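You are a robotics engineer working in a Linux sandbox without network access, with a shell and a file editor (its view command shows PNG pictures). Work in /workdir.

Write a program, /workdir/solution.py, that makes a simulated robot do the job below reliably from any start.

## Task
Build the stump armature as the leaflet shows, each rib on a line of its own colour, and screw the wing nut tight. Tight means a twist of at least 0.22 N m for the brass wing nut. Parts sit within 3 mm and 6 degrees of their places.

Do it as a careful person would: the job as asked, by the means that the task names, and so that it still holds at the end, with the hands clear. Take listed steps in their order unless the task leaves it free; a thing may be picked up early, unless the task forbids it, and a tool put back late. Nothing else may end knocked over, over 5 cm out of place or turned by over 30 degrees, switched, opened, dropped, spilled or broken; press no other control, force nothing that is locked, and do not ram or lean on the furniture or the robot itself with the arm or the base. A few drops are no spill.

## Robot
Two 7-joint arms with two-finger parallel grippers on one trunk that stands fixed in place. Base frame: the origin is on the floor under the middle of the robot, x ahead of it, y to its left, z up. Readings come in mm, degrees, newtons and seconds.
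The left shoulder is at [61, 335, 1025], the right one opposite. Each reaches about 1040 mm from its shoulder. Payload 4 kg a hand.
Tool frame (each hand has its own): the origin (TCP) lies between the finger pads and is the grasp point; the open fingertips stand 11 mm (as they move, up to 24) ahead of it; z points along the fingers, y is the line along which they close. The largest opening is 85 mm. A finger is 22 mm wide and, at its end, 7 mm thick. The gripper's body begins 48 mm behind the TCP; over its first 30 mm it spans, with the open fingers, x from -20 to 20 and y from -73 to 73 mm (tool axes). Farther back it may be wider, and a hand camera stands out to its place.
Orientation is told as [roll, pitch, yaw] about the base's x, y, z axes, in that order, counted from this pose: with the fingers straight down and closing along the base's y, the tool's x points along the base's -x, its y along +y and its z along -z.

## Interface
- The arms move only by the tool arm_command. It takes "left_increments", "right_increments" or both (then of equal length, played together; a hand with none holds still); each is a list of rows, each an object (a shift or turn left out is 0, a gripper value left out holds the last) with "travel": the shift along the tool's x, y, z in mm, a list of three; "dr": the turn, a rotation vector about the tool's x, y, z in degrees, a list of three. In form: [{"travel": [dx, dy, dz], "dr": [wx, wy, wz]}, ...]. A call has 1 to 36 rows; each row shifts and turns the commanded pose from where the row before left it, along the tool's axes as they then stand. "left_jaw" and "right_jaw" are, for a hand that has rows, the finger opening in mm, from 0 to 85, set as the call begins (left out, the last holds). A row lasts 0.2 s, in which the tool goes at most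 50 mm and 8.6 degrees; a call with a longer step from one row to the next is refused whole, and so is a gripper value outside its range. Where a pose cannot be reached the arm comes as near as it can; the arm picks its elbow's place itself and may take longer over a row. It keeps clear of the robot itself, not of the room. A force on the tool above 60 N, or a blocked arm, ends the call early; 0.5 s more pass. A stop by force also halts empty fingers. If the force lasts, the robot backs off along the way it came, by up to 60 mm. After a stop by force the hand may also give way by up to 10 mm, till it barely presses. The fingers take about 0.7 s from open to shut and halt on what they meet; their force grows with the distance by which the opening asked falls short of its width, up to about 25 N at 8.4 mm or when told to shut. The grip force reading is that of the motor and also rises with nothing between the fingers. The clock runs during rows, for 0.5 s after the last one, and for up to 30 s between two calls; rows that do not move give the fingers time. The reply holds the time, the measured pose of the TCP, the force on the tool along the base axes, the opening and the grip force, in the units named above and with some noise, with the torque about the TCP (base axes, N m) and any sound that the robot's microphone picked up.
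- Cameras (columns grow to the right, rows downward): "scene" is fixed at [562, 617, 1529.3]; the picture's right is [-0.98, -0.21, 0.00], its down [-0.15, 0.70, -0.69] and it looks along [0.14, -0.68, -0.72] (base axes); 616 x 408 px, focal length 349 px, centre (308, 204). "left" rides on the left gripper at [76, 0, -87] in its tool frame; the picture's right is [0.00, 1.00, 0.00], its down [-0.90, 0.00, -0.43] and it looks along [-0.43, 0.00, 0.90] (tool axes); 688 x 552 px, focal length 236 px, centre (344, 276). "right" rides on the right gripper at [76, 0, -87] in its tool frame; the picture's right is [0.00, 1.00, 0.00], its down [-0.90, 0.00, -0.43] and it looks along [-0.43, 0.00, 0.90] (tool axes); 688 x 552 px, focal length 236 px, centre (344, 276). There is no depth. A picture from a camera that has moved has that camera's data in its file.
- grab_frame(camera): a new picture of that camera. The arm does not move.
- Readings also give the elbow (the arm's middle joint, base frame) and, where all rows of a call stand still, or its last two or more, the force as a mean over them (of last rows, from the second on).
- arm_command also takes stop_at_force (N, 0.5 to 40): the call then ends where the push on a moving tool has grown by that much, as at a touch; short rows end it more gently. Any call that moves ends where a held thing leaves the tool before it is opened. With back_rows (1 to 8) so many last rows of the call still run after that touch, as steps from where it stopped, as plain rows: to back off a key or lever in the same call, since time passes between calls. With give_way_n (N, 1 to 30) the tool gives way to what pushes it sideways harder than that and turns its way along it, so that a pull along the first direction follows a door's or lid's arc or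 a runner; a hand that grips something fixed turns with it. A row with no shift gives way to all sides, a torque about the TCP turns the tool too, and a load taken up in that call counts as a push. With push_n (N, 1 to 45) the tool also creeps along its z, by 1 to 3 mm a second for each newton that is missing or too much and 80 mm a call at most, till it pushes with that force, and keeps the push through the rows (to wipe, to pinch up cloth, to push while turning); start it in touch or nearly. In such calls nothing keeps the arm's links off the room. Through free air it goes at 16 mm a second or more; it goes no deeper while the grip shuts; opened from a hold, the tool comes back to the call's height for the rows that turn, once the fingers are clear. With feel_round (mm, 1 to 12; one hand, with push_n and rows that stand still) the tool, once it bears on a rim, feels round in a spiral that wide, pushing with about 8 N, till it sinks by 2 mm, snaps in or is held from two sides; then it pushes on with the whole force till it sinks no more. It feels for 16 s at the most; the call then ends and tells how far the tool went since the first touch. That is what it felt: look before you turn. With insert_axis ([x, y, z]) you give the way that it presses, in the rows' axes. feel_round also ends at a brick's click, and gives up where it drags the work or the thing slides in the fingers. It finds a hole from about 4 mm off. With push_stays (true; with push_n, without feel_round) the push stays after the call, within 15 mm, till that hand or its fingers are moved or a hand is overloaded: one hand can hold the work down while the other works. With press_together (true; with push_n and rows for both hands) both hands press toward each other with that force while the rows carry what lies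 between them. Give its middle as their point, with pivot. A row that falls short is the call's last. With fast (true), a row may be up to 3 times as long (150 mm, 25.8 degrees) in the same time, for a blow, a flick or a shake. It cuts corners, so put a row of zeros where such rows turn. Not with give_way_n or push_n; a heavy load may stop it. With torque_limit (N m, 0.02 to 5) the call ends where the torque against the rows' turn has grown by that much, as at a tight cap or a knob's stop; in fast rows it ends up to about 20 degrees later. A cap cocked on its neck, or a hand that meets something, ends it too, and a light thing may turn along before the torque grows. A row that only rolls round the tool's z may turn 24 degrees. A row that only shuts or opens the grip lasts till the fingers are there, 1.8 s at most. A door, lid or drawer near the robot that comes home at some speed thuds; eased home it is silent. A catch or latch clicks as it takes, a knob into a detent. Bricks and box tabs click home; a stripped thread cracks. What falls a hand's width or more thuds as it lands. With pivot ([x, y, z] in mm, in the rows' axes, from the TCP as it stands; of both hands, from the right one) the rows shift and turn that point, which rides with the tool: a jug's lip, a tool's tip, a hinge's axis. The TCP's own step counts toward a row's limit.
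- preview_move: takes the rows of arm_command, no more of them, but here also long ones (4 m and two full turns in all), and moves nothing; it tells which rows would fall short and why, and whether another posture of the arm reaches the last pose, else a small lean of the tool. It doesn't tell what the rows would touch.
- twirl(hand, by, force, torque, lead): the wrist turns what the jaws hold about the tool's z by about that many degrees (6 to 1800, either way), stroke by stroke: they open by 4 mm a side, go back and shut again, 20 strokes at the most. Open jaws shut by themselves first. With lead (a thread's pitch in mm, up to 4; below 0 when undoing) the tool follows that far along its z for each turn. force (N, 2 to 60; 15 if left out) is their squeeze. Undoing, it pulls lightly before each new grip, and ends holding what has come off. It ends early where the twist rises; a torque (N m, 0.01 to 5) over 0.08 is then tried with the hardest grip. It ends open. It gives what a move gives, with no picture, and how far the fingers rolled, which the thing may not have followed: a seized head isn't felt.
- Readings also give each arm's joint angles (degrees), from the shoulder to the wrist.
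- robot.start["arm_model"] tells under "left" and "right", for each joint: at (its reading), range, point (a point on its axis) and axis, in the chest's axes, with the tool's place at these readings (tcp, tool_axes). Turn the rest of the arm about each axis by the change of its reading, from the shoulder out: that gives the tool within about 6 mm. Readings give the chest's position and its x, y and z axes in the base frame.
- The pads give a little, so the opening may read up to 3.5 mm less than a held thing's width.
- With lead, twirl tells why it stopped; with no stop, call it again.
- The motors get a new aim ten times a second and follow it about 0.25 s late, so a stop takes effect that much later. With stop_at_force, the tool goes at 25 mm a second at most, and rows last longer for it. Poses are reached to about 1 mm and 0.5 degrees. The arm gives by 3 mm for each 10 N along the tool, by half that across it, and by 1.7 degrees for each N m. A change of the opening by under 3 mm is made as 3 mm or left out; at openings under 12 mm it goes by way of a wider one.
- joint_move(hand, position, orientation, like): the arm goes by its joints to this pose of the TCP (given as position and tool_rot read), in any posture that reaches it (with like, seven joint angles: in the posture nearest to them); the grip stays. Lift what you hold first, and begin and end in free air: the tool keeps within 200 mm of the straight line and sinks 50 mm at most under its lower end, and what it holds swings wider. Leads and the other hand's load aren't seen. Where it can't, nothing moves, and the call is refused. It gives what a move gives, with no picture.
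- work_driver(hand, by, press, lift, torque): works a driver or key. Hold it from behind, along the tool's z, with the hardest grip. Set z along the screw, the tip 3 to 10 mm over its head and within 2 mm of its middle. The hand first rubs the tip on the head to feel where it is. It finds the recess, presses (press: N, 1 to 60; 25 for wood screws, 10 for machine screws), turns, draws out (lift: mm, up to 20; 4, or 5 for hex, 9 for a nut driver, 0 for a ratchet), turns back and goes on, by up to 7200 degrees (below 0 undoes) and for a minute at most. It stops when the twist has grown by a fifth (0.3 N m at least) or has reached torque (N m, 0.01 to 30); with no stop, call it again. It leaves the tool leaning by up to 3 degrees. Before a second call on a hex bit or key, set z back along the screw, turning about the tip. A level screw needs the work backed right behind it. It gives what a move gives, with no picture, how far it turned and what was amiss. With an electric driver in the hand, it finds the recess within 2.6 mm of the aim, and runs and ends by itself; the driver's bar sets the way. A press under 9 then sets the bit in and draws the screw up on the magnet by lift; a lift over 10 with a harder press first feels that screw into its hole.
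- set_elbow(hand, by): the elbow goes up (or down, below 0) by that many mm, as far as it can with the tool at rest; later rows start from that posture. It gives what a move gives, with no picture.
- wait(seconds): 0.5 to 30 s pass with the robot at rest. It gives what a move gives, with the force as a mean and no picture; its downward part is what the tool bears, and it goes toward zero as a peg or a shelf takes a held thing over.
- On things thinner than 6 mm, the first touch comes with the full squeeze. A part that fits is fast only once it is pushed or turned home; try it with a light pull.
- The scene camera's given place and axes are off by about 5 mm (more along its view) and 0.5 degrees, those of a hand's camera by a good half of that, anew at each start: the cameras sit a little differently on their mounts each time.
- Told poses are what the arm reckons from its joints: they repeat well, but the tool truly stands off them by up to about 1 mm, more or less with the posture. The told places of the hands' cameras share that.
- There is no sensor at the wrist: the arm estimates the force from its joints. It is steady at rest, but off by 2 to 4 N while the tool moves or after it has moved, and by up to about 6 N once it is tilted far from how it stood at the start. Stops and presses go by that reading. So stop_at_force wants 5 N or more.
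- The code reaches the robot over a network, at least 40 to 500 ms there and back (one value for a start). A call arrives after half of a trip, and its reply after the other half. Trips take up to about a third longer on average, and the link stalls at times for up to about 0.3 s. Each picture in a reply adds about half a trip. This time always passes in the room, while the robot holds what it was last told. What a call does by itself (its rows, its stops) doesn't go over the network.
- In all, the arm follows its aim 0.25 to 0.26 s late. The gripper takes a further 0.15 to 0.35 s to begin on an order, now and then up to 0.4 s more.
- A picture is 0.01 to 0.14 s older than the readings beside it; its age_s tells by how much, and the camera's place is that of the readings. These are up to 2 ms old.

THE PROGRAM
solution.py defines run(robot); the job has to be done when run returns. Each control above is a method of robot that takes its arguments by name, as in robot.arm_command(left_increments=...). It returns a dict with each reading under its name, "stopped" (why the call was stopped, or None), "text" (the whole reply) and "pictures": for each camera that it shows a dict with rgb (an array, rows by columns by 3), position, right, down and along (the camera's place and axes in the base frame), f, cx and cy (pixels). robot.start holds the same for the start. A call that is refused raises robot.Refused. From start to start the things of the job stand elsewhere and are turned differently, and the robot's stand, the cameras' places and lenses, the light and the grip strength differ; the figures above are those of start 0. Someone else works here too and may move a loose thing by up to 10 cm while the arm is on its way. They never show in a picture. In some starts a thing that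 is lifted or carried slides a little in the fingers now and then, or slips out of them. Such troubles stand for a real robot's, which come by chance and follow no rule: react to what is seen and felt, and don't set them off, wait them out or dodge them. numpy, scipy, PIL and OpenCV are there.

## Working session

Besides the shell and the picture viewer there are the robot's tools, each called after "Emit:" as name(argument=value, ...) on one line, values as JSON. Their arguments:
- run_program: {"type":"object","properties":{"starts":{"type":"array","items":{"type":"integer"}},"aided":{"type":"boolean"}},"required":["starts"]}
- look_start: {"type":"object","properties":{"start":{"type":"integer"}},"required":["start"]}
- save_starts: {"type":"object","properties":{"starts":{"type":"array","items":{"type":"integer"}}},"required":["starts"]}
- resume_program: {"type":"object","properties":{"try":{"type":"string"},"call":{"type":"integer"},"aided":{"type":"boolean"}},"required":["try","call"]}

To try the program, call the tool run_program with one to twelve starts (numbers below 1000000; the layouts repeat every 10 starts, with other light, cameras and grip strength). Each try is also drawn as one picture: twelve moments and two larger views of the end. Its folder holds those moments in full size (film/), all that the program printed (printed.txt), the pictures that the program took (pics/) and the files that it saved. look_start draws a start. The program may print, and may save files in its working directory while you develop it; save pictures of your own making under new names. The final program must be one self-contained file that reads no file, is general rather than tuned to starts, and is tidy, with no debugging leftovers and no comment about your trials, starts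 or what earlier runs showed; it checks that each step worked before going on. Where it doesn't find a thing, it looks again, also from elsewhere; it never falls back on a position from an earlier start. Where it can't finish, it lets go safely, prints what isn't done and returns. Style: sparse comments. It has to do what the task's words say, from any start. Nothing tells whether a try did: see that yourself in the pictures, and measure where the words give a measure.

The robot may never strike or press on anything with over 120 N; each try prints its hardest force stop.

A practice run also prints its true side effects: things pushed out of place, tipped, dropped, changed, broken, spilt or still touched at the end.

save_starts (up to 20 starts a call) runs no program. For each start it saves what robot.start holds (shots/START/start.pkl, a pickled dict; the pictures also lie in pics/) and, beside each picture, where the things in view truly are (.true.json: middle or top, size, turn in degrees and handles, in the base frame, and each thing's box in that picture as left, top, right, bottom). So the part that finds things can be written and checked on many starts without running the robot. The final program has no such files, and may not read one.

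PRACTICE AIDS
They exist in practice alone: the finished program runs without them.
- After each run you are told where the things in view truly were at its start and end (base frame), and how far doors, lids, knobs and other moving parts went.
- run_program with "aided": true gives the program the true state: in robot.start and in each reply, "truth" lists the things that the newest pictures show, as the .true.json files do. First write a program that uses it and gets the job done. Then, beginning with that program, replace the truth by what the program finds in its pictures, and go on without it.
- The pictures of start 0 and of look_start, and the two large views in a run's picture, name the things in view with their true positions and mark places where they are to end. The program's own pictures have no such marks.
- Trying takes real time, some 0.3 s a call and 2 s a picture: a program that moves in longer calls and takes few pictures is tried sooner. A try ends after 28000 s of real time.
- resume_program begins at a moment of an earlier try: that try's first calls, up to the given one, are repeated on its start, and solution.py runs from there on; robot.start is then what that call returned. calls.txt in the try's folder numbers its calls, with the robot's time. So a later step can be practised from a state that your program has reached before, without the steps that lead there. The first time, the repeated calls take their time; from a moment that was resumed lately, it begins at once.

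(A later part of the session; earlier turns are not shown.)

```bash
cd /workdir; sed -n 421,900p src/j_job.py
```

```text
        """Draw what was just taken out from under anything that overhangs it."""
        obstacles, load = self.obstacles(arm.p), arm.held.on(arm).cloud
        tree = cKDTree(obstacles)

        def snags(shift):
            path = [k * shift + 3 * UP for k in (0.3, 0.6, 1)] + [shift + z * UP for z in range(8, 60, 6)]
            return norm(shift) / 3 + sum(np.sum(tree.query(load + d)[0] < 2.5)
                                         + 50 * (clearance(arm.p + d, arm.R, arm.width, obstacles) < 1) for d in path)

        shift = min([0 * UP] + [r * way(a) for r in (25, 50) for a in range(0, 360, 30)], key=snags)
        log('unhook', shift, snags(0 * UP), snags(shift))  #DEV
        if shift.any():
            arm.go(arm.aim + 3 * UP, arm.aim + 3 * UP + shift, step=8)

    def drag(self, arm, thing):
        """Draw a thing that cannot be gripped into the open, under the fingertips."""
        obstacles, cloud, centre = self.barriers(thing.middle, thing), thing.cloud, thing.paint.mean(0)
        tree = cKDTree(obstacles[:, :2])

        def room(shift):
            gaps = [np.minimum(tree.query((cloud + k * shift)[:, :2])[0], 30).mean() for k in (0.3, 0.6, 1)]
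            return sum(gaps) - max(0, 530 - (cloud + shift)[:, 0].min()) - (centre + shift)[0] / 30

        shift = max((60 * way(a) for a in range(0, 360, 15)), key=room)
        top = at(centre, cloud[np.argsort(np.linalg.norm((cloud - centre)[:, :2], axis=1))[:20], 2].max())
        poses = [(top - 24 * R[:, 2], R) for R in (tool(a, tilt) for a in range(0, 360, 15) for tilt in (0, 15, 30))]
        p, R = min(poses, key=lambda o: sum(self.cost(arm, o[0] + d, o[1], 12, obstacles) for d in (0, shift)) + 20 * o[1][2, 2])
        log('drag', thing.kind.name, thing.middle, shift, p, R[:, 2], self.cost(arm, p, R, 12, obstacles))  #DEV
        if self.cost(arm, p, R, 12, obstacles) > 100:
            raise Failed(f'a {thing.kind.name} is out of reach')
        self.hover(arm, p, R, 12, 70 * UP)
        if arm.probe(p - 12 * UP, 5, 25):
            arm.go(arm.aim + shift, step=4, push_n=8)
        arm.go(arm.aim + 60 * UP)
        self.loose.remove(thing)
        arm.lost = Thing(thing.kind, thing.p + shift, thing.R)

    def set_down(self, arm, goal):
        """Carry low to over the goal, turn the hand there and put the thing down."""
        p, R = arm.holding(goal)
        ends = self.crossing(arm, p, rot('z', arm.facing(p) - arm.facing(arm.aim)) @ arm.aim_R)
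        arm.go(*ends, arm.raised(p, ends[1][1]))
        arm.jump(*arm.raised(p, R))
        arm.go((p + 25 * UP, R))
        if norm(arm.p - p) > 35 or norm(unspin(arm.R @ R.T)) > 8:
            arm.misses.append((p, R))
            raise Again('the hand did not get to where it was to let go')
        if arm.probe(p - 10 * UP, 5, 35) and arm.p[2] > p[2] + 3:
            arm.probe(p - 10 * UP, 7, 35)
        log('down', arm.held.on(arm).p - goal.p)  #DEV
        arm.grip(min(85, arm.width + 18))
        arm.go(arm.aim + 4 * UP - 35 * arm.aim_R[:, 2], arm.aim + 70 * UP - 50 * arm.aim_R[:, 2])
        goal.stray = True
        self.loose.append(goal)


# ---------------------------------------------------------------- the steps

class Job(Handler):
    LEAN = 55

    def hub_grasps(self, thing):
        for az in range(30, 390, 60) if thing.kind.period else range(0, 360, 10):
            for tilt in (self.LEAN, 40)[:1 + thing.stray]:
                R = thing.R @ tool(az, tilt)
                if abs(wrap(azimuth(R[:, 0]) - self.left.facing(thing.p))) < 95 + 40 * thing.stray:
                    yield thing.p + thing.R @ ((thing.kind.floor + 24) * UP - 12 * way(az)), R

    def above_rod(self, arm, R, z):
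        """The pose near the axes R that holds the thing upright over the rod, its flats turned to the rod's."""
        held = R @ arm.held.R
        held = spin(np.cross(held[:, 2], UP) * 57.3) @ held
        turn = wrap(self.base.yaw - azimuth(held[:, 0]), 60) if arm.held.kind.period == 60 else 0
        return arm.holding(Thing(arm.held.kind, at(self.base.p, z), rot('z', azimuth(held[:, 0]) + turn)))

    def over_rod(self, arm, R):
        """Bring the held thing low to the side of the base, then up and over the tip of the rod."""
        p, Q = self.above_rod(arm, R, TIP + 20)
        aside = p + [0, 160 * arm.sign, 0]
        arm.go(*self.crossing(arm, aside, Q), (aside, Q))
        self.line_up(arm, R)

    def line_up(self, arm, R):
        view = arm.look()
        self.in_hand(arm, view)
        if not self.sight(arm, view):
            self.overlook(arm)
        arm.go(self.above_rod(arm, R, TIP + 20))
        self.in_hand(arm, arm.look())
        arm.settle(*self.above_rod(arm, R, TIP + 5))

    def stack(self, kind, level):
        arm, part = self.left, Thing(kind, level * UP, np.eye(3))
        self.fetch(arm, kind, self.hub_grasps)
        try:
            self.thread_on(arm, level)
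        except Again:
            if arm.held or norm(at(arm.lost.p - self.base.p, 0)) > 15:
                raise
        arm.grip(kind.span + 20)
        arm.go(arm.aim + 6 * UP, arm.aim + 14 * UP - 45 * way(azimuth(arm.R[:, 0])))
        seen, _ = self.inspect(arm, part, [2, 2, 0, 0, 0, 10 * bool(kind.period)])
        arm.lost = None
        self.built.append(Thing(kind, part.p, seen.R))

    def thread_on(self, arm, level):
        R = tool(arm.facing(self.base.p), self.LEAN)
        self.over_rod(arm, R)
        for n in range(7):
            arm.probe(arm.aim - (arm.held.on(arm).p[2] - DECK - level + 8) * UP, 12, 16)
            short = arm.held.on(arm).p[2] - DECK - level
            log('seat', short, arm.held.on(arm).p - self.base.p)  #DEV
            if 2.5 < short < 20:
                self.in_hand(arm, arm.look())
                short = arm.held.on(arm).p[2] - DECK - level
            if short < 2.5:
                return
            if n % 3 < 2:
                arm.feel(-UP, 12, 5)
            else:
                arm.go(arm.aim + (TIP + 20 - arm.held.on(arm).p[2]) * UP)
                self.line_up(arm, R)
        raise Again(f'the {arm.held.kind.name} did not go down the rod')

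    def rib_grasps(self, rib):
        yield rib.p + rib.R @ [38, 0, 111], rib.R @ tool(0, 12)

    def slide_in(self, kind, line):
        arm, slot = self.right, line + self.skew

        def rib(r, z):
            return Thing(kind, r * way(slot) + z * UP, rot('z', slot)).on(self.base)

        def lower():
            """Let the rib down till it stands on something; it then seems to be this high over the deck."""
            deep = arm.held.on(arm).p[2] - self.base.p[2] + 12
            if not arm.probe(arm.aim - deep * UP, 6, deep):
                raise Again('a rib did not meet the base')
            return arm.held.on(arm).p[2] - self.base.p[2]

        def push(z):
            """Slide the rib in, then rock the hand so that the foot gets home as well as the top."""
            arm.probe(arm.holding(rib(21, z))[0], 7, 16)
            now = arm.held.on(arm).within(self.base).p
            log('deck', z, 'in', now @ rot('z', slot))  #DEV
            if now @ way(slot) > 28:
                return False
            pads, turn = arm.aim + 12 * arm.aim_R[:, 2], spin(4 * arm.held.on(arm).R[:, 1])
            arm.go((pads + turn @ (arm.aim - pads), turn @ arm.aim_R), turn=1.5)
            return True

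        self.fetch(arm, kind, self.rib_grasps)
        self.circle(arm, *arm.holding(rib(62, 46)), radial=True)
        for lift in (0.6, 1.3, 0.1, 0.6):
            self.sight(arm, arm.look())
            arm.go(arm.holding(rib(60, 42)))
            z = lower() + lift
            arm.settle(*arm.holding(rib(56, z)))
            if push(z):
                break
            if z > 6:  # It has slid in the fingers and hangs askew: stand it in the slots, to be gripped anew.
                arm.go(arm.aim + 2 * way(self.base.yaw + slot) + UP)
                lower()
                break
            arm.go(arm.holding(rib(62, z)), arm.holding(rib(62, 46)))
        else:
            raise Again('a rib did not go into its slots')
        for tries in range(4, -1, -1):
            arm.grip(22)
            arm.go(arm.aim + 50 * UP)
            aimed = self.base
            seen, view = self.inspect(arm, rib(24, 0).within(aimed), [8, 3, 0, 1, 3, 3], range(0, 57, 7))
            self.square(view)
            if norm(seen.p) < 25.6 and abs(self.skew) < 1.6 or norm(seen.p) < 27 and tries < 2:
                return self.built.append(Thing(kind, 24 * way(line + self.skew), rot('z', line + self.skew)))
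            if not tries:
                raise Failed('a rib would not go home')
            self.base = aimed
            thing = rib(max(24, norm(seen.p) - 1), 0)
            p, R = next(self.rib_grasps(thing))
            arm.travel(p + 45 * UP, R, 975, jaw=22)
            self.take(arm, thing, p, R, kind.span)
            slot -= self.skew
            arm.go(arm.holding(rib(norm(thing.within(aimed).p), 0.3)))
            push(0.3)

    def nut_grasps(self, nut):
        for az in (-90, 90):
            yield nut.p + 25 * nut.R[:, 2], nut.R @ tool(az, 0)

    def start_nut(self):
        arm = self.right
        self.fetch(arm, WING_NUT, self.nut_grasps)
        R = tool(arm.facing(self.base.p) + 100, 0)
        self.over_rod(arm, R)
        for _ in range(4):
            arm.probe(arm.aim - 18 * UP, 5, 18)
            if arm.held.on(arm).p[2] > TIP - 1.2:
                arm.feel(-UP, 6, 4)
            log('nut down', arm.held.on(arm).p - self.base.p)  #DEV
            arm.roll(180, 12)
            low = arm.p[2]
            if arm.probe(arm.aim + 10 * UP, 6) and arm.p[2] < low + 3:
                return arm.grip(56)
            arm.go(arm.aim + 20 * UP, self.above_rod(arm, R, TIP + 20))
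            self.line_up(arm, R)
        raise Again('the wing nut did not take the thread')

    def tighten(self):
        """Half turns with the hub between the fingers, which bear on the wings; small steps once it is seated."""
        arm, twists, seated = self.right, [0], False
        first, yaw = arm.facing(self.base.p) + 100, self.base.yaw

        def turned():
            return (first - azimuth(arm.aim_R[:, 0]) + 60) % 360 - 60

        def nudged():
            arm.roll(3, 1.5, rest=2)
            return arm.twist

        arm.go((at(self.base.p, TIP + 23), tool(azimuth(arm.R[:, 0]) + 90, 0)))
        arm.roll(3, 3, jaw=0)
        idle = [nudged() for _ in range(8)]
        for _ in range(70):
            if seated:
                twists.append(np.mean([nudged() for _ in range(4)]) - np.mean(idle))
                self.sight(arm, arm.look())
                log('twist', twists[-1], np.mean(idle), wrap(self.base.yaw - yaw))  #DEV
                twist, dragged = max(np.mean(twists[-2:]), twists[-1] - 0.15), wrap(yaw - self.base.yaw)
                if twist > (0.25 if dragged > 4 else 0.33) or dragged > 15:
                    break
                seated = twists[-1] > 0.1
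            else:
                seated = not arm.roll(max(10, 180 - turned()), 9, jaw=0, torque_limit=0.3)
                idle += [arm.twist] * (not seated)
            if not 12 < arm.width < 30:
                raise Failed('the wing nut is not between the fingers')
            if turned() > (215 if seated else 170):
                arm.roll(-186, 22, jaw=54, sink=0.6 * (arm.aim[2] > TIP + 16))
                if seated:
                    arm.roll(6, 3, jaw=0)
        else:
            raise Failed('the wing nut did not get tight')
        arm.grip(54)
        nut = Thing(WING_NUT, 154.5 * UP, rot('z', azimuth(arm.R[:, 0]) + 28 - self.base.yaw))
        if not (seen := self.measure(arm.look(), nut, [1, 1, 6, 0, 0, 20])) or seen.p[2] > 156.5:
            print('The wing nut is tight, but was not seen down on the cap.')
        arm.go(arm.aim + 30 * UP)
        self.built.append(seen or nut)
        view = self.overlook(arm)
        self.built = [t.kind in RIBS and self.measure(view, t, [2, 4, 0, 1, 1, 4]) or t for t in self.built]

    def push_on(self, n):
        arm, rib = self.right, [t for t in self.built if t.kind is BLUE_RIB][n]

        def seat():
            return Thing(STUBS, PIN_FOOT, PIN_AXES).on(rib.on(self.base))

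        def grasps(tilt, stub):
            for turn in range(0, 360, 15):
                R = stub.R @ tool(turn, tilt)
                yield stub.p + 32 * stub.R[:, 2] - 10 * R[:, 2], R

        def best(tilt):
            cost, R = min(((self.cost(arm, p, R, 30, obstacles) + arm.strain(p + 30 * axis, R), R)
                           for p, R in grasps(tilt, seat())), key=lambda c: c[0])
            return cost + self.choose(arm, STUBS, lambda stub: grasps(tilt, stub))[0], tilt, R

        def stub(out):
            turned = R @ arm.held.R
            return arm.holding(Thing(STUBS, seat().p + out * axis, spin(np.cross(turned[:, 2], axis) * 57.3) @ turned))

        def short():
            log('stub in', arm.held.on(arm).within(seat()).p)  #DEV
            return (arm.held.on(arm).p - seat().p) @ axis

        axis, obstacles = seat().R[:, 2], self.obstacles(seat().p)
        cost, tilt, R = min(map(best, range(0, 61, 10)), key=lambda c: c[0])
        log('stub plan', cost, tilt, azimuth(R[:, 0]), R[:, 2])  #DEV
        self.fetch(arm, STUBS, lambda stub: grasps(tilt, stub))
        self.circle(arm, *stub(48), radial=False)
        for _ in range(4):
            view = arm.look()
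            self.in_hand(arm, view)
            self.sight(arm, view)
            arm.settle(*stub(25))
            arm.probe(stub(-6)[0], 8, 31)
            if short() > 14:
                arm.feel(-axis, 10, 4)
            if 1.5 < short() < 14:
                arm.probe(arm.aim - (short() + 6) * axis, 16, 20)
            if short() < 3.5:
                break
            arm.go(arm.aim + (48 - short()) * axis)
        else:
            raise Again('a stub did not go onto its pin')
        arm.grip(32)
        arm.go(arm.aim - 40 * arm.aim_R[:, 2])
        self.built.append(self.inspect(arm, seat().within(self.base), [3, 3, 10, 3, 3, 0])[0])

    def steps(self):
        for arm in (self.right, self.left):
            yield arm, self.learn_base, arm
        for level, disc in ((0, LARGE_DISC), (44, SMALL_DISC), (88, SMALL_DISC)):
            yield self.left, self.stack, SPACERS, level
            yield self.left, self.stack, disc, level + 20
        side = self.right.bearing(-70, self.base.p)
        for kind, first in zip(RIBS, (0, 60)):
            for line in sorted(range(first, 360, 120),
                               key=lambda a: -abs(self.right.bearing(self.base.yaw + a, self.base.p) - side)):
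                yield self.right, self.slide_in, kind, line
        yield self.left, self.stack, CROWN, 124
        yield self.right, self.start_nut
        yield self.right, self.tighten
        for n in range(3):
            yield self.right, self.push_on, n

    def attempt(self, step, *args):
        for _ in range(10):
            try:
                if self.busy.held:
                    self.set_down(self.busy, self.busy.taken)
                return step(*args)
            except Again as trouble:
                log('AGAIN', trouble)  #DEV
                print(f'Trying again: {trouble}.')
        raise Failed('a step kept going wrong')

    def build(self):
        resume(self) or [self.park(arm) for arm in (self.left, self.right)]  #DEV
#FIN        self.park(self.left)
#FIN        self.park(self.right)
        for n, (arm, step, *args) in enumerate(self.steps()):  #DEV
#FIN        for arm, step, *args in self.steps():
            if skip(self, n): continue  #DEV
            if arm is not self.busy:
                self.park(self.busy)
                self.busy = arm
                if step != self.learn_base:
                    self.overlook(arm)
            self.attempt(step, *args)
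        self.park(self.busy)

    def give_up(self, trouble):
        """Tell what is left to do, put back what the hand holds and get clear."""
        arm, kinds = self.busy, [*self.KINDS['left'], *self.KINDS['right']]
        left = [f'{n} x {kind.name}' for kind in kinds if (n := kind.count - sum(t.kind is kind for t in self.built))]
        print(f'Stopped: {trouble}. Not built in: {", ".join(left) or "nothing"}.')
        with suppress(Failed, self.robot.Refused):
            if arm.held:
                self.set_down(arm, arm.taken)
        with suppress(Failed, self.robot.Refused):
            arm.grip(min(85, arm.width + 20))
            self.park(arm)


def run(robot):
    job = Job(robot)
    try:
        job.build()
    except (ValueError, TypeError, AttributeError, IndexError, KeyError, NameError):  #DEV
        import traceback; traceback.print_exc(file=_LOG); print('BUG')  #DEV
    except (Failed, robot.Refused) as trouble:
        import traceback; traceback.print_exc(file=_LOG)  #DEV
        job.give_up(trouble)
    finally:  #DEV
        dump()  #DEV
```

```bash
cd /workdir; cat src/c_view.py src/d_shape.py
```

```text
# ---------------------------------------------------------------- pictures

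def lookup(image, uv, outside=0.0):
    flat = np.asarray(uv, np.float32).reshape(-1, 2)
    n = len(flat)
    grid = np.pad(flat, ((0, -n % 512 or 512), (0, 0))).reshape(-1, 512, 2)
    found = cv2.remap(image, grid, None, cv2.INTER_LINEAR, borderValue=(outside,) * 3)
    return found.reshape(-1, *image.shape[2:])[:n].reshape(np.shape(uv)[:-1] + image.shape[2:])


def camera_pose(pic):
    return np.array(pic['position'], float), np.array([pic[k] for k in ('right', 'down', 'along')], float).T


class View:
    """A picture of a hand camera; colours are taken relative to the table's."""

    def __init__(self, pic, arm):
        self.p, self.R, self.width = arm.p, arm.R, arm.width
        self.f, self.mid = pic['f'], np.array([pic['cx'], pic['cy']]) - 0.5
        self.told = camera_pose(pic)
        self.remount(arm.mount)
        rgb = cv2.GaussianBlur(np.asarray(pic['rgb'], np.float32), (0, 0), 0.7)
        self.free = self.past_hand(rgb.shape[:2])
        if arm.wood is None:
            uv = self.project(np.mgrid[540:820:8, -500:400:8, TABLE:TABLE + 1].reshape(3, -1).T)
            arm.wood = np.median(lookup(rgb, uv)[lookup(self.free, uv) > 0.9], axis=0)
        rgb = rgb / arm.wood
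        self.rgb = rgb / np.percentile(rgb[::4, ::4, 1][self.free[::4, ::4] > 0], 70).astype(np.float32)
        r, g, b = np.log(cv2.GaussianBlur(self.rgb, (0, 0), 0.6) + 0.06).transpose(2, 0, 1)
        self.warm, self.cool, self.light = r - g, b - g, g

    @cached_property
    def steep(self):
        """How much of an edge lies at or next to each pixel, for eight ways across it."""
        level = cv2.blur(self.rgb.mean(2), (7, 7)) + 0.4
        gx, gy = (cv2.Sobel(self.rgb, cv2.CV_32F, *d, scale=1 / 8) for d in ((1, 0), (0, 1)))
        xx, xy, yy = ((a * b).sum(2) for a, b in ((gx, gx), (gx, gy), (gy, gy)))
        strength = np.sqrt(xx + yy) / level
        strength = np.clip((strength - 0.02) / 0.06, 0, 1) ** 0.7 * np.minimum(1, strength / cv2.dilate(strength + 1e-6, np.ones((5, 5)))) ** 2
        angle = np.arctan2(2 * xy, xx - yy)
        return np.array([cv2.dilate(strength * np.maximum(0, np.cos(angle - k * np.pi / 4)), np.ones((2, 2)))
                         for k in range(8)])

    @cached_property
    def tints(self):
        warm, cool = self.warm, self.cool
        dim = cv2.morphologyEx(self.light, cv2.MORPH_CLOSE, np.ones((61, 61))) - self.light
        brass = (-cool - 0.25 - np.maximum(warm - 0.05, 0)) / 0.1
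        signs = {'red': (warm - 0.3) / 0.15,
                 'blue': np.minimum(cool - 0.3, -warm * 1.5 - 0.1) / 0.15,
                 'green': np.minimum(-warm - 0.25, 0.5 - cool) / 0.15,
                 'grey': np.minimum((dim - 0.3) / 0.3, (0.25 - abs(warm)) / 0.1),
                 'brown': np.minimum(np.minimum(warm - 0.06, 0.5 - warm) / 0.06, 1.5 - brass),
                 'brass': brass,
                 'pale': np.minimum(0.2 - abs(warm), 0.25 - abs(cool)) / 0.08}
        return {name: np.clip(sign, 0, 1) for name, sign in signs.items()}

    def past(self, clouds):
        """The same view with each of these clouds of points, and what lies behind it, blanked out."""
        view = copy(self)
        view.free = self.free.copy()
        for cloud in clouds:
            uv = np.clip(self.project(cloud), -2000, 2000)
            cv2.fillConvexPoly(view.free, cv2.convexHull(np.round(uv).astype(np.int32)), 0)
        view.free = cv2.erode(view.free, np.ones((5, 5)))
        return view

    def remount(self, mount):
        self.C = self.told[0] + self.R @ mount[:3]
        self.M = spin(self.R @ mount[3:]) @ self.told[1]

    def project(self, P):
        q = (np.asarray(P, float) - self.C) @ self.M
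        return self.mid + self.f * q[..., :2] / np.maximum(q[..., 2:], 1e-3)

    def past_hand(self, shape):
        free = np.ones(shape, np.float32)
        free[int(self.mid[1] + 0.8 * self.f):] = free[:2] = free[:, :2] = free[:, -2:] = 0
        tip, y = tip_reach(self.width), self.width / 2
        parts = [[(38, 0, -75), (38, 45, -75), (18, 0, -48), (18, 30, -48), (-30, 0, -48), (-30, 45, -75)],
                 [(x, y + dy, tip + dz) for x in (-12, 12) for dy, dz in ((-1, 1), (9, 1), (-1, -40), (17, -40))],
                 [(x, v, z) for x in (-20, 20) for v, z in ((y, tip - 42), (y + 26, tip - 46), (8, -80), (70, -80))]]
        for side in (1, -1):
            for part in parts:
                uv = self.project(self.p + np.array(part) * [1, side, 1] @ self.R.T)
                cv2.fillConvexPoly(free, cv2.convexHull(np.round(uv).astype(np.int32)), 0)
        return free

    def sees(self, P):
        return lookup(self.free, self.project(P)) > 0.9

    def tinted(self, kind, p, R):
        """The share of a thing's marks that fall on its tint."""
        return float(lookup(self.tints[kind.tint], self.project(p + kind.marks @ R.T)).mean())


# ---------------------------------------------------------------- shapes and their fit to pictures

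def ring(radius, sides=36, start=0.0):
    return np.array([radius * way(start + a)[:2] for a in np.arange(sides) * 360 / sides])


def prism(outline, low, high, origin=(0, 0, 0), axes=np.eye(3), hole=False, taper=0.0):
    return np.array(outline, float), low, high, np.array(origin, float), np.array(axes, float), hole, taper


class Shape:
    """A union of prisms (outlines run counterclockwise; a prism of no height is paint)."""

    def __init__(self, *prisms, pitch=2.5):
        rows = []
        for outline, low, high, origin, axes, hole, taper in prisms:
            corners = np.pad(outline, ((0, 0), (0, 1)))
            sides, rises = np.roll(corners, -1, 0) - corners, max(high - low, 1e-6) * UP - taper * corners
            normals = np.array([unit(n) for n in np.cross(sides, rises)]) * (-1 if hole else 1)
            local = []
            for i, (corner, side, rise, normal) in enumerate(zip(corners, sides, rises, normals)):
                for z, size, face in ((high, 1 - taper, UP), (low, 1, -UP))[:1 + (high > low)]:
                    for k in self.spread(norm(side), pitch):
                        local.append([size * (corner + k * side) + z * UP, unit(side), face,
                                      normal if high > low else face, 0])
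                if high > low and not hole:
                    for k in self.spread(high - low, pitch):
                        local.append([corner + low * UP + k * rise, unit(rise), normal, normals[i - 1],
                                      normal @ normals[i - 1] > 0.9])
            rows += [np.concatenate([origin + axes @ r[0], *(axes @ v for v in r[1:4]), r[4:]]) for r in local]
        self.points, self.tangents, self.n1, self.n2, smooth = np.split(np.array(rows), [3, 6, 9, 12], 1)
        self.smooth = smooth[:, 0] > 0
        self.middle = (self.points.min(0) + self.points.max(0)) / 2
        self.corner = np.floor(self.points.min(0)) - 2
        cells = self.corner + np.moveaxis(np.indices((self.points.max(0) + 4 - self.corner).astype(int)), 0, -1)
        solid = np.zeros(cells.shape[:3], bool)
        for outline, low, high, origin, axes, hole, taper in prisms:
            q = (cells - origin) @ axes
            q[..., :2] /= 1 - taper * np.clip((q[..., 2:] - low) / max(high - low, 1), 0, 1)
            stencil = cv2.fillPoly(np.zeros((1200, 1200), np.uint8), [np.round(outline * 4 + 600).astype(np.int32)], 1)
            i = np.clip(np.round(q[..., :2] * 4 + 600).astype(int), 0, 1199)
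            within = (stencil[i[..., 1], i[..., 0]] > 0) & (q[..., 2] >= low) & (q[..., 2] <= high) & (high > low)
            solid = solid & ~within if hole else solid | within
        self.solid = ndimage.binary_erosion(solid)
        self.body = np.random.default_rng(0).permutation(cells[self.solid])[:200]

    @staticmethod
    def spread(length, pitch):
        n = max(1, round(length / pitch))
        return (np.arange(n) + 0.5) / n

    def covers(self, P, eye):
        """Whether the shape lies between the points and the eye, all in its own frame."""
        d = (eye - P) / np.linalg.norm(eye - P, axis=1, keepdims=True)
        i = np.round(P[:, None] + d[:, None] * np.geomspace(1.5, 130, 36)[:, None] - self.corner).astype(int)
        return self.solid[tuple(np.moveaxis(np.clip(i, 0, np.array(self.solid.shape) - 1), -1, 0))].any(1)

    def edges(self, view, p, R, masked=True):
        eye = (view.C - p) @ R
        a, b = (np.sum((eye - self.points) * n, 1) > 0 for n in (self.n1, self.n2))
        shown = np.flatnonzero(np.where(self.smooth, a ^ b, a | b))
        if masked:
            shown = shown[view.sees(p + self.points[shown] @ R.T)]
        shown = shown[~self.covers(self.points[shown], eye)]
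        return self.points[shown], self.tangents[shown]


def across(view, P, T):
    """Where edge points lie in the picture, and the way across each edge there."""
    uv = view.project(P)
    t = view.project(P + 0.5 * T) - uv
    return uv, t[:, ::-1] * [1, -1] / (np.linalg.norm(t, axis=1, keepdims=True) + 1e-9)


def matches(view, P, T, reach):
    """The best edge within reach (pixels) of each point: its place, its normal and the trust in it."""
    uv, n = across(view, P, T)
    s = np.arange(-reach - 1, reach + 1.1, 0.5)
    line = uv[:, None] + n[:, None] * s[:, None]
    profile = sum(lookup(view.rgb, line + k * n[:, None, ::-1] * [1, -1]) for k in (-1, 0, 1)) / 3
    steep = np.linalg.norm(profile[:, 2:] - profile[:, :-2], axis=2) / (profile.mean((1, 2))[:, None] + 0.4)
    a, b, c, s = steep[:, :-2], steep[:, 1:-1], steep[:, 2:], s[2:-2]
    worth = np.minimum(b, 0.1 + 0.3 * b) * ((b >= a) & (b > c)) * np.exp(-0.7 * (s / reach) ** 2)
    k = worth.argmax(1)
    a, b, c, worth = (v[np.arange(len(k)), k] for v in (a, b, c, worth))
    offset = s[k] + 0.25 * (a - c) / np.minimum(a - 2 * b + c, -1e-6) * (worth > 0)
    return uv + n * offset[:, None], n, np.clip((b - 0.02) / 0.04, 0, 1) * (worth > 0)


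def pad_edges():
    inner, outer, corner, heel, face, tip = 44.05, 49.1, 7.7, -26.35, 42.7, 11.15
    ends = np.array([[(11, inner, heel), (11, inner, corner)], [(11, outer, 0), (11, outer, corner)],
                     [(11, inner, corner), (11, outer, corner)], [(11, inner, heel), (11, outer, heel)],
                     [(-11, face, -17), (-11, face, corner)], [(-11, face, tip), (11, face, tip)]])
    ends = np.concatenate([ends, ends * [1, -1, 1]])
    return np.array([(a + k * (b - a), unit(b - a)) for a, b in ends for k in np.linspace(0.2, 0.8, 8)]).swapaxes(0, 1)


def fit(shape, views, p, R, slack, reaches=(5, 3, 2, 2), frame=np.eye(3), arm=None, pads=False):
    """Move a pose onto the edges in the views; slack bounds its shifts and turns along the frame's axes.

    With an arm, the mount of its camera is found as well. Returns the pose and the share of edges met.
    """
    slack = np.concatenate([slack, [6, 6, 10, 0.6, 0.6, 0.6] if arm else np.zeros(6)])
    axes = np.flatnonzero(slack)
    x = np.concatenate([np.zeros(6), arm.mount if arm else np.zeros(6)])

    def pose(x):
        for view in views if arm else ():
            view.remount(x[6:])
        return p + frame @ x[:3], spin(frame @ x[3:6]) @ R

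    def misses(x):
        q, Q = pose(x)
        return np.concatenate([np.sum((v.project(P if fixed else q + P @ Q.T) - uv) * n, 1)
                               for v, fixed, P, uv, n, _ in found])

    for reach in reaches:
        q, Q = pose(x)
        seen = [(v, *shape.edges(v, q, Q)) for v in views]
        found = [(v, False, P, *matches(v, q + P @ Q.T, T @ Q.T, reach)) for v, P, T in seen if len(P) > 4]
        if not found:
            return p, R, 0.0
        for v in views if pads else ():
            P, T = pad_edges() @ v.R.T
            found.append((v, True, v.p + P, *matches(v, v.p + P, T, reach)))
        trust = np.concatenate([f[-1] for f in found])
        e = misses(x)
        J = np.array([(misses(x + 0.05 * np.eye(12)[i]) - e) / 0.05 for i in axes]).T.reshape(len(e), -1)
        step, prior = np.zeros(len(axes)), 16 / slack[axes] ** 2
        for scale in (0.6 * reach, 0.4 * reach, 0.25 * reach, 0.25 * reach):
            w = trust / (1 + ((e + J @ step) / scale) ** 2)
            step = -np.linalg.solve(J.T @ (J * w[:, None]) + np.diag(prior), J.T @ (w * e) + prior * x[axes])
        x[axes] += step
    if arm:
        arm.mount = x[6:]
    return *pose(x), float(np.mean(trust * (abs(misses(x)) < 1.2)))


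def scan(view, shape, poses, area, tints, keep=6):
    """The likeliest places in an area (x0, x1, y0, y1) for a shape in any of the poses (height, axes).

    Each of the tints is a map of a colour, with the points of the shape that bear that colour.
    """
    size = np.array(view.free.shape[::-1]) - 1
    tints = [(tint * view.free, P[::len(P) // 24 + 1]) for tint, P in tints]

    def pixels(places, P):
        uv = view.project(places[:, None] + P)
        return tuple(np.clip(np.round(uv), 0, size).astype(int).transpose(2, 0, 1)[::-1])

    hits = []
    xs, ys = (np.linspace(a, b, int(np.ceil((b - a) / 70)) + 1) for a, b in (area[:2], area[2:]))
    for (x0, x1), (y0, y1), (z, R) in product(zip(xs, xs[1:]), zip(ys, ys[1:]), poses):
        middle = np.array([(x0 + x1) / 2, (y0 + y1) / 2, z])
        depth = (middle + R @ shape.middle - view.C) @ view.M[:, 2]
        v, u = pixels(grid((x0, x1), (y0, y1), [z]), tints[0][1] @ R.T)
        if depth < 60 or tints[0][0][v.min():v.max(), u.min():u.max()].sum() < 10:
            continue
        cell = 2.0 * max(depth, 100) / view.f
        places = grid(np.arange(x0, x1, cell), np.arange(y0, y1, cell), [z])
        colour = np.ones(len(places))
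        for tint, P in tints:
            where = pixels(places, P @ R.T)
            colour *= tint[where].sum(1) / np.maximum(view.free[where].sum(1), 0.5 * len(P))
        places, colour = places[colour > 0.25], colour[colour > 0.25]
        if not len(places):
            continue
        P, T = shape.edges(view, places.mean(0), R, masked=False)
        some = np.random.default_rng(0).permutation(len(P))[:90]
        n = across(view, places.mean(0) + P[some] @ R.T, T[some] @ R.T)[1]
        where = pixels(places, P[some] @ R.T)
        steep = view.steep[(np.round(np.arctan2(n[:, 1], n[:, 0]) * 8 / np.pi).astype(int) % 8, *where)]
        score = colour * (steep * view.free[where]).sum(1) / np.maximum(view.free[where].sum(1), 0.7 * len(some))
        for _ in range(2):
            k = score.argmax()
            hits.append((score[k], places[k], R))
            score = score * (np.linalg.norm(places - places[k], axis=1) > 14)
    best = []
    for score, p, R in sorted(hits, key=lambda hit: -hit[0]):
        if len(best) < keep and all(norm(p + R @ shape.middle - q - Q @ shape.middle) > 14 for _, q, Q in best):
            best.append((score, p, R))
    return best


def slotted(radius):
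    mouth = np.sqrt(radius ** 2 - 49)
    side = [(34, 4.9), (mouth - 3.5, 4.9), (mouth, 7)]
    gap = np.degrees(np.arcsin(7 / radius))
    tooth = [(x, -y) for x, y in side[::-1]] + side + [radius * way(a)[:2] for a in np.linspace(gap, 60 - gap, 9)[1:-1]]
    outline = np.concatenate([np.array(tooth) @ rot('z', a)[:2, :2].T for a in range(0, 360, 60)])
    return Shape(prism(outline, 0, 8.5), prism(ring(13.5), 8.5, 24), prism(ring(7.2, 6, 30), 0, 24, hole=True))


def box(x0, x1, y0, y1):
    return [(x0, y0), (x1, y0), (x1, y1), (x0, y1)]


def rib(outer, *extras):
    """The origin is the foot of the inner edge; x runs outward."""
    notch = [(0, 11.7), (2.3, 9.7), (10, 9.7), (10, -0.7), (2.3, -0.7), (0, -2.7)]
    outline = [(0, 0), *outer, (45, 104), (48, 122), (11, 122), (11, 131), (0, 131)]
    outline += [(u, h + level) for level in (108, 64, 20) for u, h in notch]
    paint = [prism(box(-8, 8, low, high), 4.5, 4.5, (30, 0, 0), rot('z', a) @ ON_EDGE)
             for a in (0, 180) for low, high in ((30, 100), (110, 122))]
    return Shape(prism(outline, -4.5, 4.5, axes=ON_EDGE), prism(box(22, 38, -4.5, 4.5), 122, 122), *paint, *extras)


ON_EDGE = rot('x', 90)
PIN_FOOT, PIN_AXES = np.array([58, 0, 61.3]), rot('y', 40)
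RED = rib([(78, 0), (78, 10), (60, 22), (50, 38), (45, 58)])
BLUE = rib([(56, 0), (55.5, 8), (45, 22), (45, 30), (66, 54.6), (50, 68), (45, 76)],
           prism(ring(2.5, 16), 0, 19.6, PIN_FOOT, PIN_AXES))
WING = [(8.5, 1), (21, 9), (21.5, 17), (17, 22.5), (12, 20), (7, 10)]
NUT = Shape(prism(ring(9.3, 24), 0, 10, taper=0.21), prism(ring(4, 16), 0, 10, hole=True),
            *(prism(WING, -1.8, 1.8, axes=rot('z', a) @ ON_EDGE) for a in (0, 180)), pitch=1.5)
LINES = Shape(*(prism(box(58.2, 104.85, -6.35, 6.35), 0, 0, axes=rot('z', a)) for a in range(0, 360, 60)))
ROD = Shape(prism(ring(6.9, 6, 30), 0, 145), prism(ring(3, 16), 145, 164))
LARGE, SMALL = slotted(56), slotted(46)
SPACER = Shape(prism(ring(12), 0, 20), prism(ring(7.65, 24), 0, 20, hole=True))
CAP = Shape(prism(ring(42.9, 48), 0, 12.5), prism(ring(13.4), 12.5, 28.5), prism(ring(3.9, 12), 0, 28.5, hole=True))
STUB = Shape(prism(ring(9.4, 24), 0, 45))
FLAT = np.array([15, 15, 0, 0, 0, 15.0])
```

```bash
cd /workdir; cat src/e_find.py src/z_dev.py exp3.py rs.py ed.py mk.sh lg.sh
```

```text
# ---------------------------------------------------------------- finding things

class Kind:
    """A sort of part.

    span: its width in the grip; period: the turn after which it looks the same; floor: the height on it that the
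    fingers stay above; paint: the points that bear its tint; marks: those of them seen from above; halo: points
    beside it without that tint; rests: the ways it can lie; holds: where it can be gripped to be stood up.
    """

    def __init__(self, name, count, shape, tint, span, period=None, floor=0.0, paint=None, marks=None, halo=None,
                 sure=1.15, rests=(), holds=()):
        self.name, self.count, self.shape, self.tint = name, count, shape, tint
        self.span, self.period, self.floor = span, period, floor
        self.paint = shape.body if paint is None else paint
        self.marks = self.paint if marks is None else marks
        self.halo, self.sure, self.rests, self.holds = halo, sure, rests, holds


class Thing:
    def __init__(self, kind, p, R):
        self.kind, self.p, self.R = kind, p, R
        self.stray = False

    @property
    def yaw(self):
        return azimuth(self.R[:, 0])

    @property
    def middle(self):
        return self.p + self.R @ self.kind.shape.middle

    @property
    def cloud(self):
        return self.p + np.concatenate([self.kind.shape.points[::3], self.kind.shape.body]) @ self.R.T

    @property
    def paint(self):
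        return self.p + self.kind.paint @ self.R.T

    @property
    def lean(self):
        return float(np.degrees(np.arccos(np.clip(self.R[2, 2], -1, 1))))

    def turned(self, R):
        """The same thing with other axes about the same middle."""
        return Thing(self.kind, self.middle - R @ self.kind.shape.middle, R)

    def on(self, carrier):
        """This thing, given in the frame of something that carries it, in the robot's frame."""
        return Thing(self.kind, carrier.p + carrier.R @ self.p, carrier.R @ self.R)

    def within(self, carrier):
        return Thing(self.kind, carrier.R.T @ (self.p - carrier.p), carrier.R.T @ self.R)


class Group:
    """Things that make one body, to be fitted like a shape; those not shown only hide the others."""

    def __init__(self, things, shown=None):
        self.things, self.shown = things, [things[i] for i in shown] if shown else things

    def edges(self, view, p, R):
        eye, points, tangents = (view.C - p) @ R, [], []
        for thing in self.shown:
            P, T = thing.kind.shape.edges(view, p + R @ thing.p, R @ thing.R)
            points.append(thing.p + P @ thing.R.T)
            tangents.append(T @ thing.R.T)
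        P, T = np.concatenate(points), np.concatenate(tangents)
        for thing in self.things:
            shown = ~thing.kind.shape.covers((P - thing.p) @ thing.R, (eye - thing.p) @ thing.R)
            P, T = P[shown], T[shown]
        return P, T


def around(p, reach):
    return p[0] - reach, p[0] + reach, p[1] - reach, p[1] + reach


def refine(view, kind, p, R, slack, frame=np.eye(3), reaches=(4, 3, 2, 2)):
    """The best fit near a pose, begun from several turns of the thing about its own axis."""
    turns = {60: range(-30, 30, 10), 180: (-20, -10, 0, 10, 20), 360: (-4, 0, 4)}.get(kind.period, [0])
    axis = kind.shape.middle * [1, 1, 0]
    fits = [fit(kind.shape, [view], p + R @ (axis - rot('z', a) @ axis), R @ rot('z', a), slack, reaches, frame)
            for a in turns]
    return max(fits, key=lambda f: f[2])


def spot(view, kind, area, z, yaws=None):
    """The things of a kind that stand in an area, the surest first."""
    poses = [(z, rot('z', a)) for a in yaws or range(0, kind.period or 1, 10)]
    tints = [(view.tints[kind.tint], kind.marks)]
    if kind.halo is not None:
        tints.append((1 - view.tints[kind.tint], kind.halo))
    found = []
    for score, p, R in scan(view, kind.shape, poses, area, tints):
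        if score > 0.15:
            p, R, met = refine(view, kind, p, R, [15, 15, 0, 0, 0, 15 if kind.period else 0])
            log('spot', kind.name, p, azimuth(R[:, 0]), score, met)  #DEV
            if score + met > kind.sure:
                found.append((score + met, Thing(kind, p, R)))
    return [thing for _, thing in sorted(found, key=lambda f: -f[0])]


def colour(views, kind, P, R, blur=0.0):
    """The share of each set of painted points that falls on its tint; a rib counts by the face that it shows."""
    hit = seen = total = 0
    for view in views:
        weight, uv, shade = 1.0, view.project(P), view.tints[kind.tint] * view.free
        if kind in RIBS:
            eye = view.C - P.mean(-2)
            facing = np.sum(eye * R[..., 1], -1) / np.linalg.norm(eye, axis=-1)
            weight = 0.03 + np.minimum(abs(facing), 0.4)
            uv = view.project(P + 4.5 * (np.sign(facing)[..., None] * R[..., 1])[..., None, :])
        hit += weight * lookup(cv2.GaussianBlur(shade, (0, 0), blur) if blur else shade, uv).mean(-1)
        seen += weight * lookup(view.free, uv).mean(-1)
        total += weight
    return hit / np.maximum(seen, 0.6 * np.maximum(total, 0.8))


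def glimpse(views, kind, area):
    """Rough poses, the likeliest first, of things of a kind that stand or lie in an area."""
    turns = [rot('z', a) for a in range(0, kind.period or 1, 10)]
    turns += [rot('z', a) @ rest for rest in kind.rests for a in range(0, 360, 10)]
    poses = [(TABLE + z - (kind.shape.points @ R.T)[:, 2].min(), R) for R in turns for z in (0, 22)]
    hits = [hit for v in views for hit in scan(v, kind.shape, poses, area, [(v.tints[kind.tint], kind.paint)], 3)]
    best = []
    for score, p, R in sorted(hits, key=lambda hit: -hit[0]):
        thing = Thing(kind, p, R)
        if score > 0.1 and all(norm(thing.middle - other.middle) > 25 for other in best):
            log('glimpse', kind.name, thing.middle, thing.lean, score)  #DEV
            best.append(thing)
    return best[:4]


def pin_down(views, rough, obstacles):
    """How sure the best pose near a rough one is, and that pose; it may neither float nor pierce anything."""
    kind, random, tree = rough.kind, np.random.default_rng(0), cKDTree(obstacles)
    paint, centre = random.permutation(kind.paint)[:40], kind.paint.mean(0)
    R, c, score = Rot.random(900, random_state=0).as_matrix(), np.tile(rough.paint.mean(0), (900, 1)), np.zeros(900)
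    for step in np.geomspace(14, 1, 50):
        Q, d = spin(random.normal(0, step, c.shape)) @ R, c + random.normal(0, step * 0.7, c.shape)
        P = d[:, None] + (paint - centre) @ Q.transpose(0, 2, 1)
        new = colour(views, kind, P, Q, 1.5) * (P[..., 2].min(1) > TABLE - 2)
        better = new > score
        R[better], c[better], score[better] = Q[better], d[better], new[better]
    ranked, seeds = np.argsort(-score)[:400], []
    for i in ranked:
        if len(seeds) < 20 and all(R[i][:, 2] @ Q[:, 2] < 0.95 for _, Q in seeds):
            seeds.append((c[i], R[i]))
    if (kind.period or 0) > 60:
        seeds = [(p, Q @ rot('x', flip) @ rot('z', roll)) for p, Q in seeds[:720 // kind.period]
                 for flip in (0, 180) for roll in range(0, kind.period, 30)] + seeds
    seeds += [(rough.paint.mean(0) + z * UP, spin(tilt * way(a)) @ rough.R)
              for tilt, z in ((0, 0), (12, 4), (24, 10)) for a in range(0, 360, 60 if tilt else 360)]

    def fitted(c, R, reaches):
        body = Group([Thing(kind, -centre, np.eye(3))])
        c, R, met = fit(body, views, c, R, [20, 20, 20, 25, 25, 25 * bool(kind.period)], reaches, R)
        thing = Thing(kind, c - R @ centre, R)
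        height, gaps = thing.cloud[:, 2].min() - TABLE, tree.query(thing.cloud)[0]
        amiss = 0.05 * max(0, -2 - height) + 0.02 * max(0, min(height, gaps.min()) - 7) + np.mean(gaps < 3)
        return met + 0.5 * colour(views, kind, thing.paint, R) - amiss, c, R

    fits = sorted((fitted(c, R, (7, 4, 3)) for c, R in seeds), key=lambda f: -f[0])
    sure, c, R = max((fitted(c, R, (4, 3, 2, 2)) for _, c, R in fits[:8]), key=lambda f: f[0])
    return sure, tidied(Thing(kind, c - R @ centre, R))


def bore_shows(view, stub):
    """Whether the dark bore of a stub is seen in what was taken to be its top."""
    rim, middle = (lookup(view.light, view.project(stub.p + np.pad(P, ((0, 0), (0, 1)), constant_values=45) @ stub.R.T))
                   for P in (ring(5.8, 12), np.concatenate([ring(r, 12) for r in (0, 1.5, 3)])))
    log('bore', np.median(rim) - middle.min())  #DEV
    return np.median(rim) - middle.min() > 0.35


def tidied(thing):
    """The same pose, quite upright if the thing stands on something; where both ends look alike, the upper is the top."""
    kind, R = thing.kind, thing.R
    if kind in (SPACERS, STUBS) and thing.lean > 90:
        R = R @ FLIP
    thing = thing.turned(R if kind.period else pointing(R[:, 2]))
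    z = min((TABLE, RACK, DECK) if kind in RIBS else (TABLE, DECK), key=lambda z: abs(z - thing.p[2]))
    if thing.lean < (2 if kind in RIBS else 6) and abs(thing.p[2] - z) < 3:
        return Thing(kind, at(thing.p, z), rot('z', thing.yaw))
    return thing


def nearby(view, thing):
    """A thing that lies any way, moved to where a close view shows it; None if it isn't there."""
    centred = Thing(thing.kind, -thing.kind.shape.middle, np.eye(3))
    middle, _, met = fit(Group([centred]), [view], thing.middle, thing.R, [2, 2, 0.5, 1, 1, 2], (4, 3, 2))
    log('close', middle - thing.middle, met)  #DEV
    show(view, [(thing.kind.shape, thing.p + middle - thing.middle, thing.R)], 'close %.2f' % met)  #DEV
    return Thing(thing.kind, thing.p + middle - thing.middle, thing.R) if met > 0.4 else None


def spot_rack(view, area):
    """The ribs in their rack, where all are turned alike."""
    def row(yaw):
        return [(kind, *hit) for kind in RIBS
                for hit in scan(view, kind.shape, [(RACK, rot('z', yaw))], area, [(view.tints[kind.tint], BAND)], 3)]

    rows = sorted(map(row, range(0, 360, 10)), key=lambda hits: -sum(hit[1] for hit in hits))[:3]
    rows = [[(kind, score, *fit(kind.shape, [view], p, R, FLAT)) for kind, score, p, R in hits] for hits in rows]
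    best = max(rows, key=lambda hits: sum(hit[1] + hit[4] for hit in hits))
    log('rack', *[(np.round(h[2]).tolist(), round(h[1] + h[4], 2)) for h in best])  #DEV
    return [Thing(kind, p, R) for kind, score, p, R, met in best if score + met > 0.9]


def spot_base(view):
    marks = [np.array([r * way(a) for a in range(first, 360, 120) for r in (66, 76, 86, 96)]) for first in (0, 60)]
    tints = [(view.tints[name], P) for name, P in zip(('red', 'blue'), marks)]
    for _, p, R in scan(view, LINES, [(DECK, rot('z', a)) for a in range(0, 120, 5)], (560, 840, -280, 70), tints, 1):
        p, R, met = fit(LINES, [view], p, R, [30, 30, 8, 0, 0, 30], (6, 4, 3, 2))
        if met > 0.6:
            return p, R


def girth(heights, span):
    return [(z * UP, way(a), span) for z in heights for a in range(0, 180, 30)]


BAND = grid(range(25, 36, 2), [0], range(113, 122, 3))
STRIPE = grid(range(24, 37, 4), [0], [*range(32, 99, 6), 112, 116, 120])
RIB_HOLDS = [((22.5, 0, z), way(0), 45) for z in (85, 90, 96)]
RIB_HOLDS += [((x, 0, z), way(90), 9) for x, z in ((30, 108), (16, 92), (34, 85), (16, 48), (34, 45), (16, 12))]
SPACERS = Kind('spacer', 3, SPACER, 'grey', 24, rests=[ON_EDGE], holds=girth([12, 17], 24))
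LARGE_DISC = Kind('large disc', 1, LARGE, 'pale', 25, 60, floor=8.5)
SMALL_DISC = Kind('small disc', 2, SMALL, 'pale', 25, 60, floor=8.5)
CROWN = Kind('cap', 1, CAP, 'green', 27, floor=14)
RIBS = RED_RIB, BLUE_RIB = [Kind(f'{tint} rib', 3, shape, tint, 9, 360, paint=STRIPE, marks=BAND,
                                 rests=[ON_EDGE, ON_EDGE.T, *(rot('y', a) for a in edges)], holds=RIB_HOLDS)
                            for tint, shape, edges in (('red', RED, (-90, 105)), ('blue', BLUE, (-90, 79, 117)))]
WING_NUT = Kind('wing nut', 1, NUT, 'brass', 41.5, 180, sure=0.9, rests=[rot('x', 101)],
                holds=[(13 * UP, way(0), 41.5), (5 * UP, way(90), 17.5)])
STUBS = Kind('stub', 3, STUB, 'brown', 18.5, halo=np.pad(ring(19, 12), ((0, 0), (0, 1))), rests=[ON_EDGE],
             holds=girth([22, 32], 18.5))
BASE, POST = Kind('base', 1, LINES, None, 0), Kind('rod', 1, ROD, 'grey', 0)
STRIPES = [grid((58, 105), (-6, 6), [0]) @ rot('z', a).T for a in range(0, 360, 60)]
SLOT = grid(range(-14, 96, 6), range(-24, 25, 6), [19])
SHELF = grid(range(490, 900, 20), [485], range(750, 855, 20))
WALL = grid(range(300, 1000, 35), [-780], range(750, 1250, 35))
LEAFLET = [890, 0, TABLE] + grid([0], range(-420, 60, 20), range(0, 400, 20)) @ rot('y', 17).T
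PAINTED = grid((20, 40), (-6, 6), (28, 124))
BOARD = np.array([r * way(a) for r in range(48, 109, 6) for a in range(0, 360, 3)])


import pickle,time as _time
from PIL import Image as _Image
_LOG=open('log.txt','w');_V=[];_IM=[];_T=[0]
def log(*a):
    print('%.0f'%_T[0],*[np.round(x,1).tolist() if isinstance(x,np.ndarray) else round(float(x),2) if isinstance(x,(float,np.floating)) else x for x in a],file=_LOG,flush=True)
def trace(s,what,p,R,opt=None):
    e=unspin(s.R@R.T);_T[0]=s.reply['t']
    log('  ',s.side[0],what,np.round(p,1),'err',s.p-p,e,'F',s.force,'T',s.reply[s.side+'_torque'][2],'w',s.width,s.joints.round().astype(int).tolist(),opt or '',(s.stopped or '')[:75], s.reply.get('sound','') or '')
def keep(v,arm):
    v.n=len(_V);_V.append((arm.side,v.p,v.R,v.width,arm.mount.copy(),arm.wood,_T[0]))
def show(v,items,text,centre=None,size=None):
    sh,p,R=items[0];c=p+R@sh.middle if centre is None else centre
    half=min(250,max(25,.5*v.f*(size or 1.27*norm(sh.points.max(0)-sh.points.min(0)))/max(60,(c-v.C)@v.M[:,2])))
    sc=240/(2*half);x0,y0=np.round(v.project(c)-half)
    M=np.array([[sc,0,-x0*sc+(sc-1)/2],[0,sc,-y0*sc+(sc-1)/2]])
    im=cv2.warpAffine((np.clip(np.clip(v.rgb,0,9)**.7/1.35,0,1)*255).astype(np.uint8),M,(240,240),flags=cv2.INTER_CUBIC)
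    for sh,p,R in items:
        P,_=sh.edges(v,p,R)
        for q in np.round(v.project(p+P@R.T)@M[:,:2].T+M[:,2]).astype(int):
            if 0<=q[0]<240 and 0<=q[1]<240: im[q[1],q[0]]=(0,255,0)
    cv2.putText(im,'%d %s'%(v.n,text),(2,12),0,.42,(255,0,0),1);_IM.append(im)
def dump():
    pickle.dump(_V,open('views.pkl','wb'))
    for j in range(0,len(_IM),32):
        ims=_IM[j:j+32];W=np.zeros((240*((len(ims)+7)//8),240*8,3),np.uint8)
        for k,i in enumerate(ims): W[240*(k//8):240*(k//8+1),240*(k%8):240*(k%8+1)]=i
        _Image.fromarray(W).save('fits%d.jpg'%(j//32),quality=88)
def truth(robot,name,rep=None):
    return [t for t in (rep or robot.start).get('truth',[]) if name in t['name']]
_ST={};RESUME=None
def _pk(t): return (t.kind.name,t.p,t.R)
def _up(t): return Thing(next(k for k in [*globals().values()] if isinstance(k,Kind) and k.name==t[0]),t[1],t[2])
def skip(job,n):
    if RESUME and n<RESUME['n']: return True
    _ST[n]=dict(n=n,t=_T[0],arms={a.side:(a.mount,a.wood,a.aim,a.aim_R) for a in (job.left,job.right)},base=job.base and _pk(job.base),slots=[_pk(t) for t in job.slots],loose=[_pk(t) for t in job.loose],built=[_pk(t) for t in job.built],busy=job.busy.side)
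    pickle.dump(_ST,open('states.pkl','wb'));log('STEP',n)
def resume(job):
    if not RESUME: return False
    for a in (job.left,job.right): a.mount,a.wood=RESUME['arms'][a.side][:2]
    job.base,job.slots,job.loose,job.built,job.busy=_up(RESUME['base']),[_up(t) for t in RESUME.get('slots',[])],[_up(t) for t in RESUME['loose']],[_up(t) for t in RESUME['built']],getattr(job,RESUME['busy'])
    return True

import random
_play=Arm.play;DROP=[None];TR=[[]];PDROP={'spacer':.15,'large disc':.1,'small disc':.1,'cap':.25,'red rib':.45,'blue rib':.45,'wing nut':.6,'stub':.35}
def play(self,poses,jaw=None,**o):
    if DROP[0] is not None and self.held and len(poses)>3 and not o:
        k=min(DROP[0],len(poses)-2);DROP[0]=None
        _play(self,poses[:k-1]);h=self.held;self.held=None
        _play(self,poses[k-1:k+2],self.width+14);log('DROP',h.kind.name,k,h.on(self).p)
        self.held=h;_play(self,[(self.aim,self.aim_R)],0)
    return _play(self,poses,jaw,**o)
Arm.play=play
_look=Arm.look
def look(self):
    class P:
        def __init__(s,r): s.r=r
        def grab_frame(s,**k):
            r=s.r.grab_frame(**k);TR.append(r.get('truth',[]));return r
    r=self.robot;self.robot=P(r)
    try: return _look(self)
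    finally: self.robot=r
Arm.look=look
_fetch=Job.fetch;DONE=set()
def fetch(self,arm,kind,grasps):
    _fetch(self,arm,kind,grasps)
    if len(self.built) not in DONE:
        DONE.add(len(self.built))
        if random.random()<PDROP[kind.name]: DROP[0]=random.randint(4,15)
Job.fetch=fetch
_hunt=Job.hunt
def hunt(self,arm,kind,lost):
    t=None
    try: t=_hunt(self,arm,kind,lost);return t
    finally:
        key={'cap':'crown'}.get(kind.name,kind.name.split()[0])
        c=[x for T in TR[-3:] for x in T if key in x['name']]
        log('HUNTED',kind.name,t and t.middle,t and t.lean,'truth',sorted({tuple(x['centre']) for x in c},key=lambda p:norm(np.array(p)-t.middle) if t else 0)[:1 if t else 4])
        pickle.dump(TR,open('truths.pkl','wb'))
Job.hunt=hunt

_skip0=skip
def skip(job,n):
    if n==11 and random.random()<.4:
        d=60*way(random.uniform(0,360));log('DROP fake rack shift',d)
        for t in {id(t):t for t in job.slots+[t for t in job.loose if t.kind in RIBS and not t.stray]}.values(): t.p=t.p+d
    return _skip0(job,n)
#!/usr/bin/env python3
"""rs.py RUN STEP [extra.py] : solution.py that resumes at a step of a run; prints the call number"""
import sys,pickle,base64,os
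run,step=sys.argv[1],int(sys.argv[2])
os.system('./mk.sh')
st=pickle.load(open('runs/%s/states.pkl'%run,'rb'))[step]
calls=[l.split() for l in open('runs/%s/calls.txt'%run)]
c=[c for c in calls if c[3]!='grab_frame' and float(c[1])<=st['t']+0.35][-1]
s=open('solution.py').read()+'\nimport base64\nRESUME=pickle.loads(base64.b64decode(%r))\n'%base64.b64encode(pickle.dumps(st))
for f in sys.argv[3:]: s+=open(f).read()
open('solution.py','w').write(s)
print('try',run,'call',c,'t',st['t'])
def sub(f,a,b,n=1):
    f='/workdir/src/'+f;s=open(f).read(); assert a in s,(f,a); open(f,'w').write(s.replace(a,b) if n==0 else s.replace(a,b,n))
def cut(f,a,b,new):
    f='/workdir/src/'+f;s=open(f).read();i=s.index(a);j=s.index(b,i) if b else len(s);open(f,'w').write(s[:i]+new+s[j:])
#!/bin/sh
cd /workdir
if [ "$1" = final ]; then cat src/[a-y]_*.py | grep -v '#DEV' | sed 's/^#FIN//' > solution.py; else cat src/[a-z]_*.py > solution.py; fi
python3 -m py_compile solution.py && wc -l solution.py
#!/bin/sh
# lg.sh RUN : the events of a run
grep -E 'STEP|DROP|AGAIN|HUNTED|stand up|close|^[0-9]+ down|REFUSED|Error|Failed|60 N|blocked|over the limit' runs/$1/log.txt | awk '/STEP/{s=$0;next}{if(s)print s;s="";print}' | sed 's/\.[0-9]*\([],)]\)/\1/g; s/err.* F / F /' | cut -c1-${2:-170}
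```

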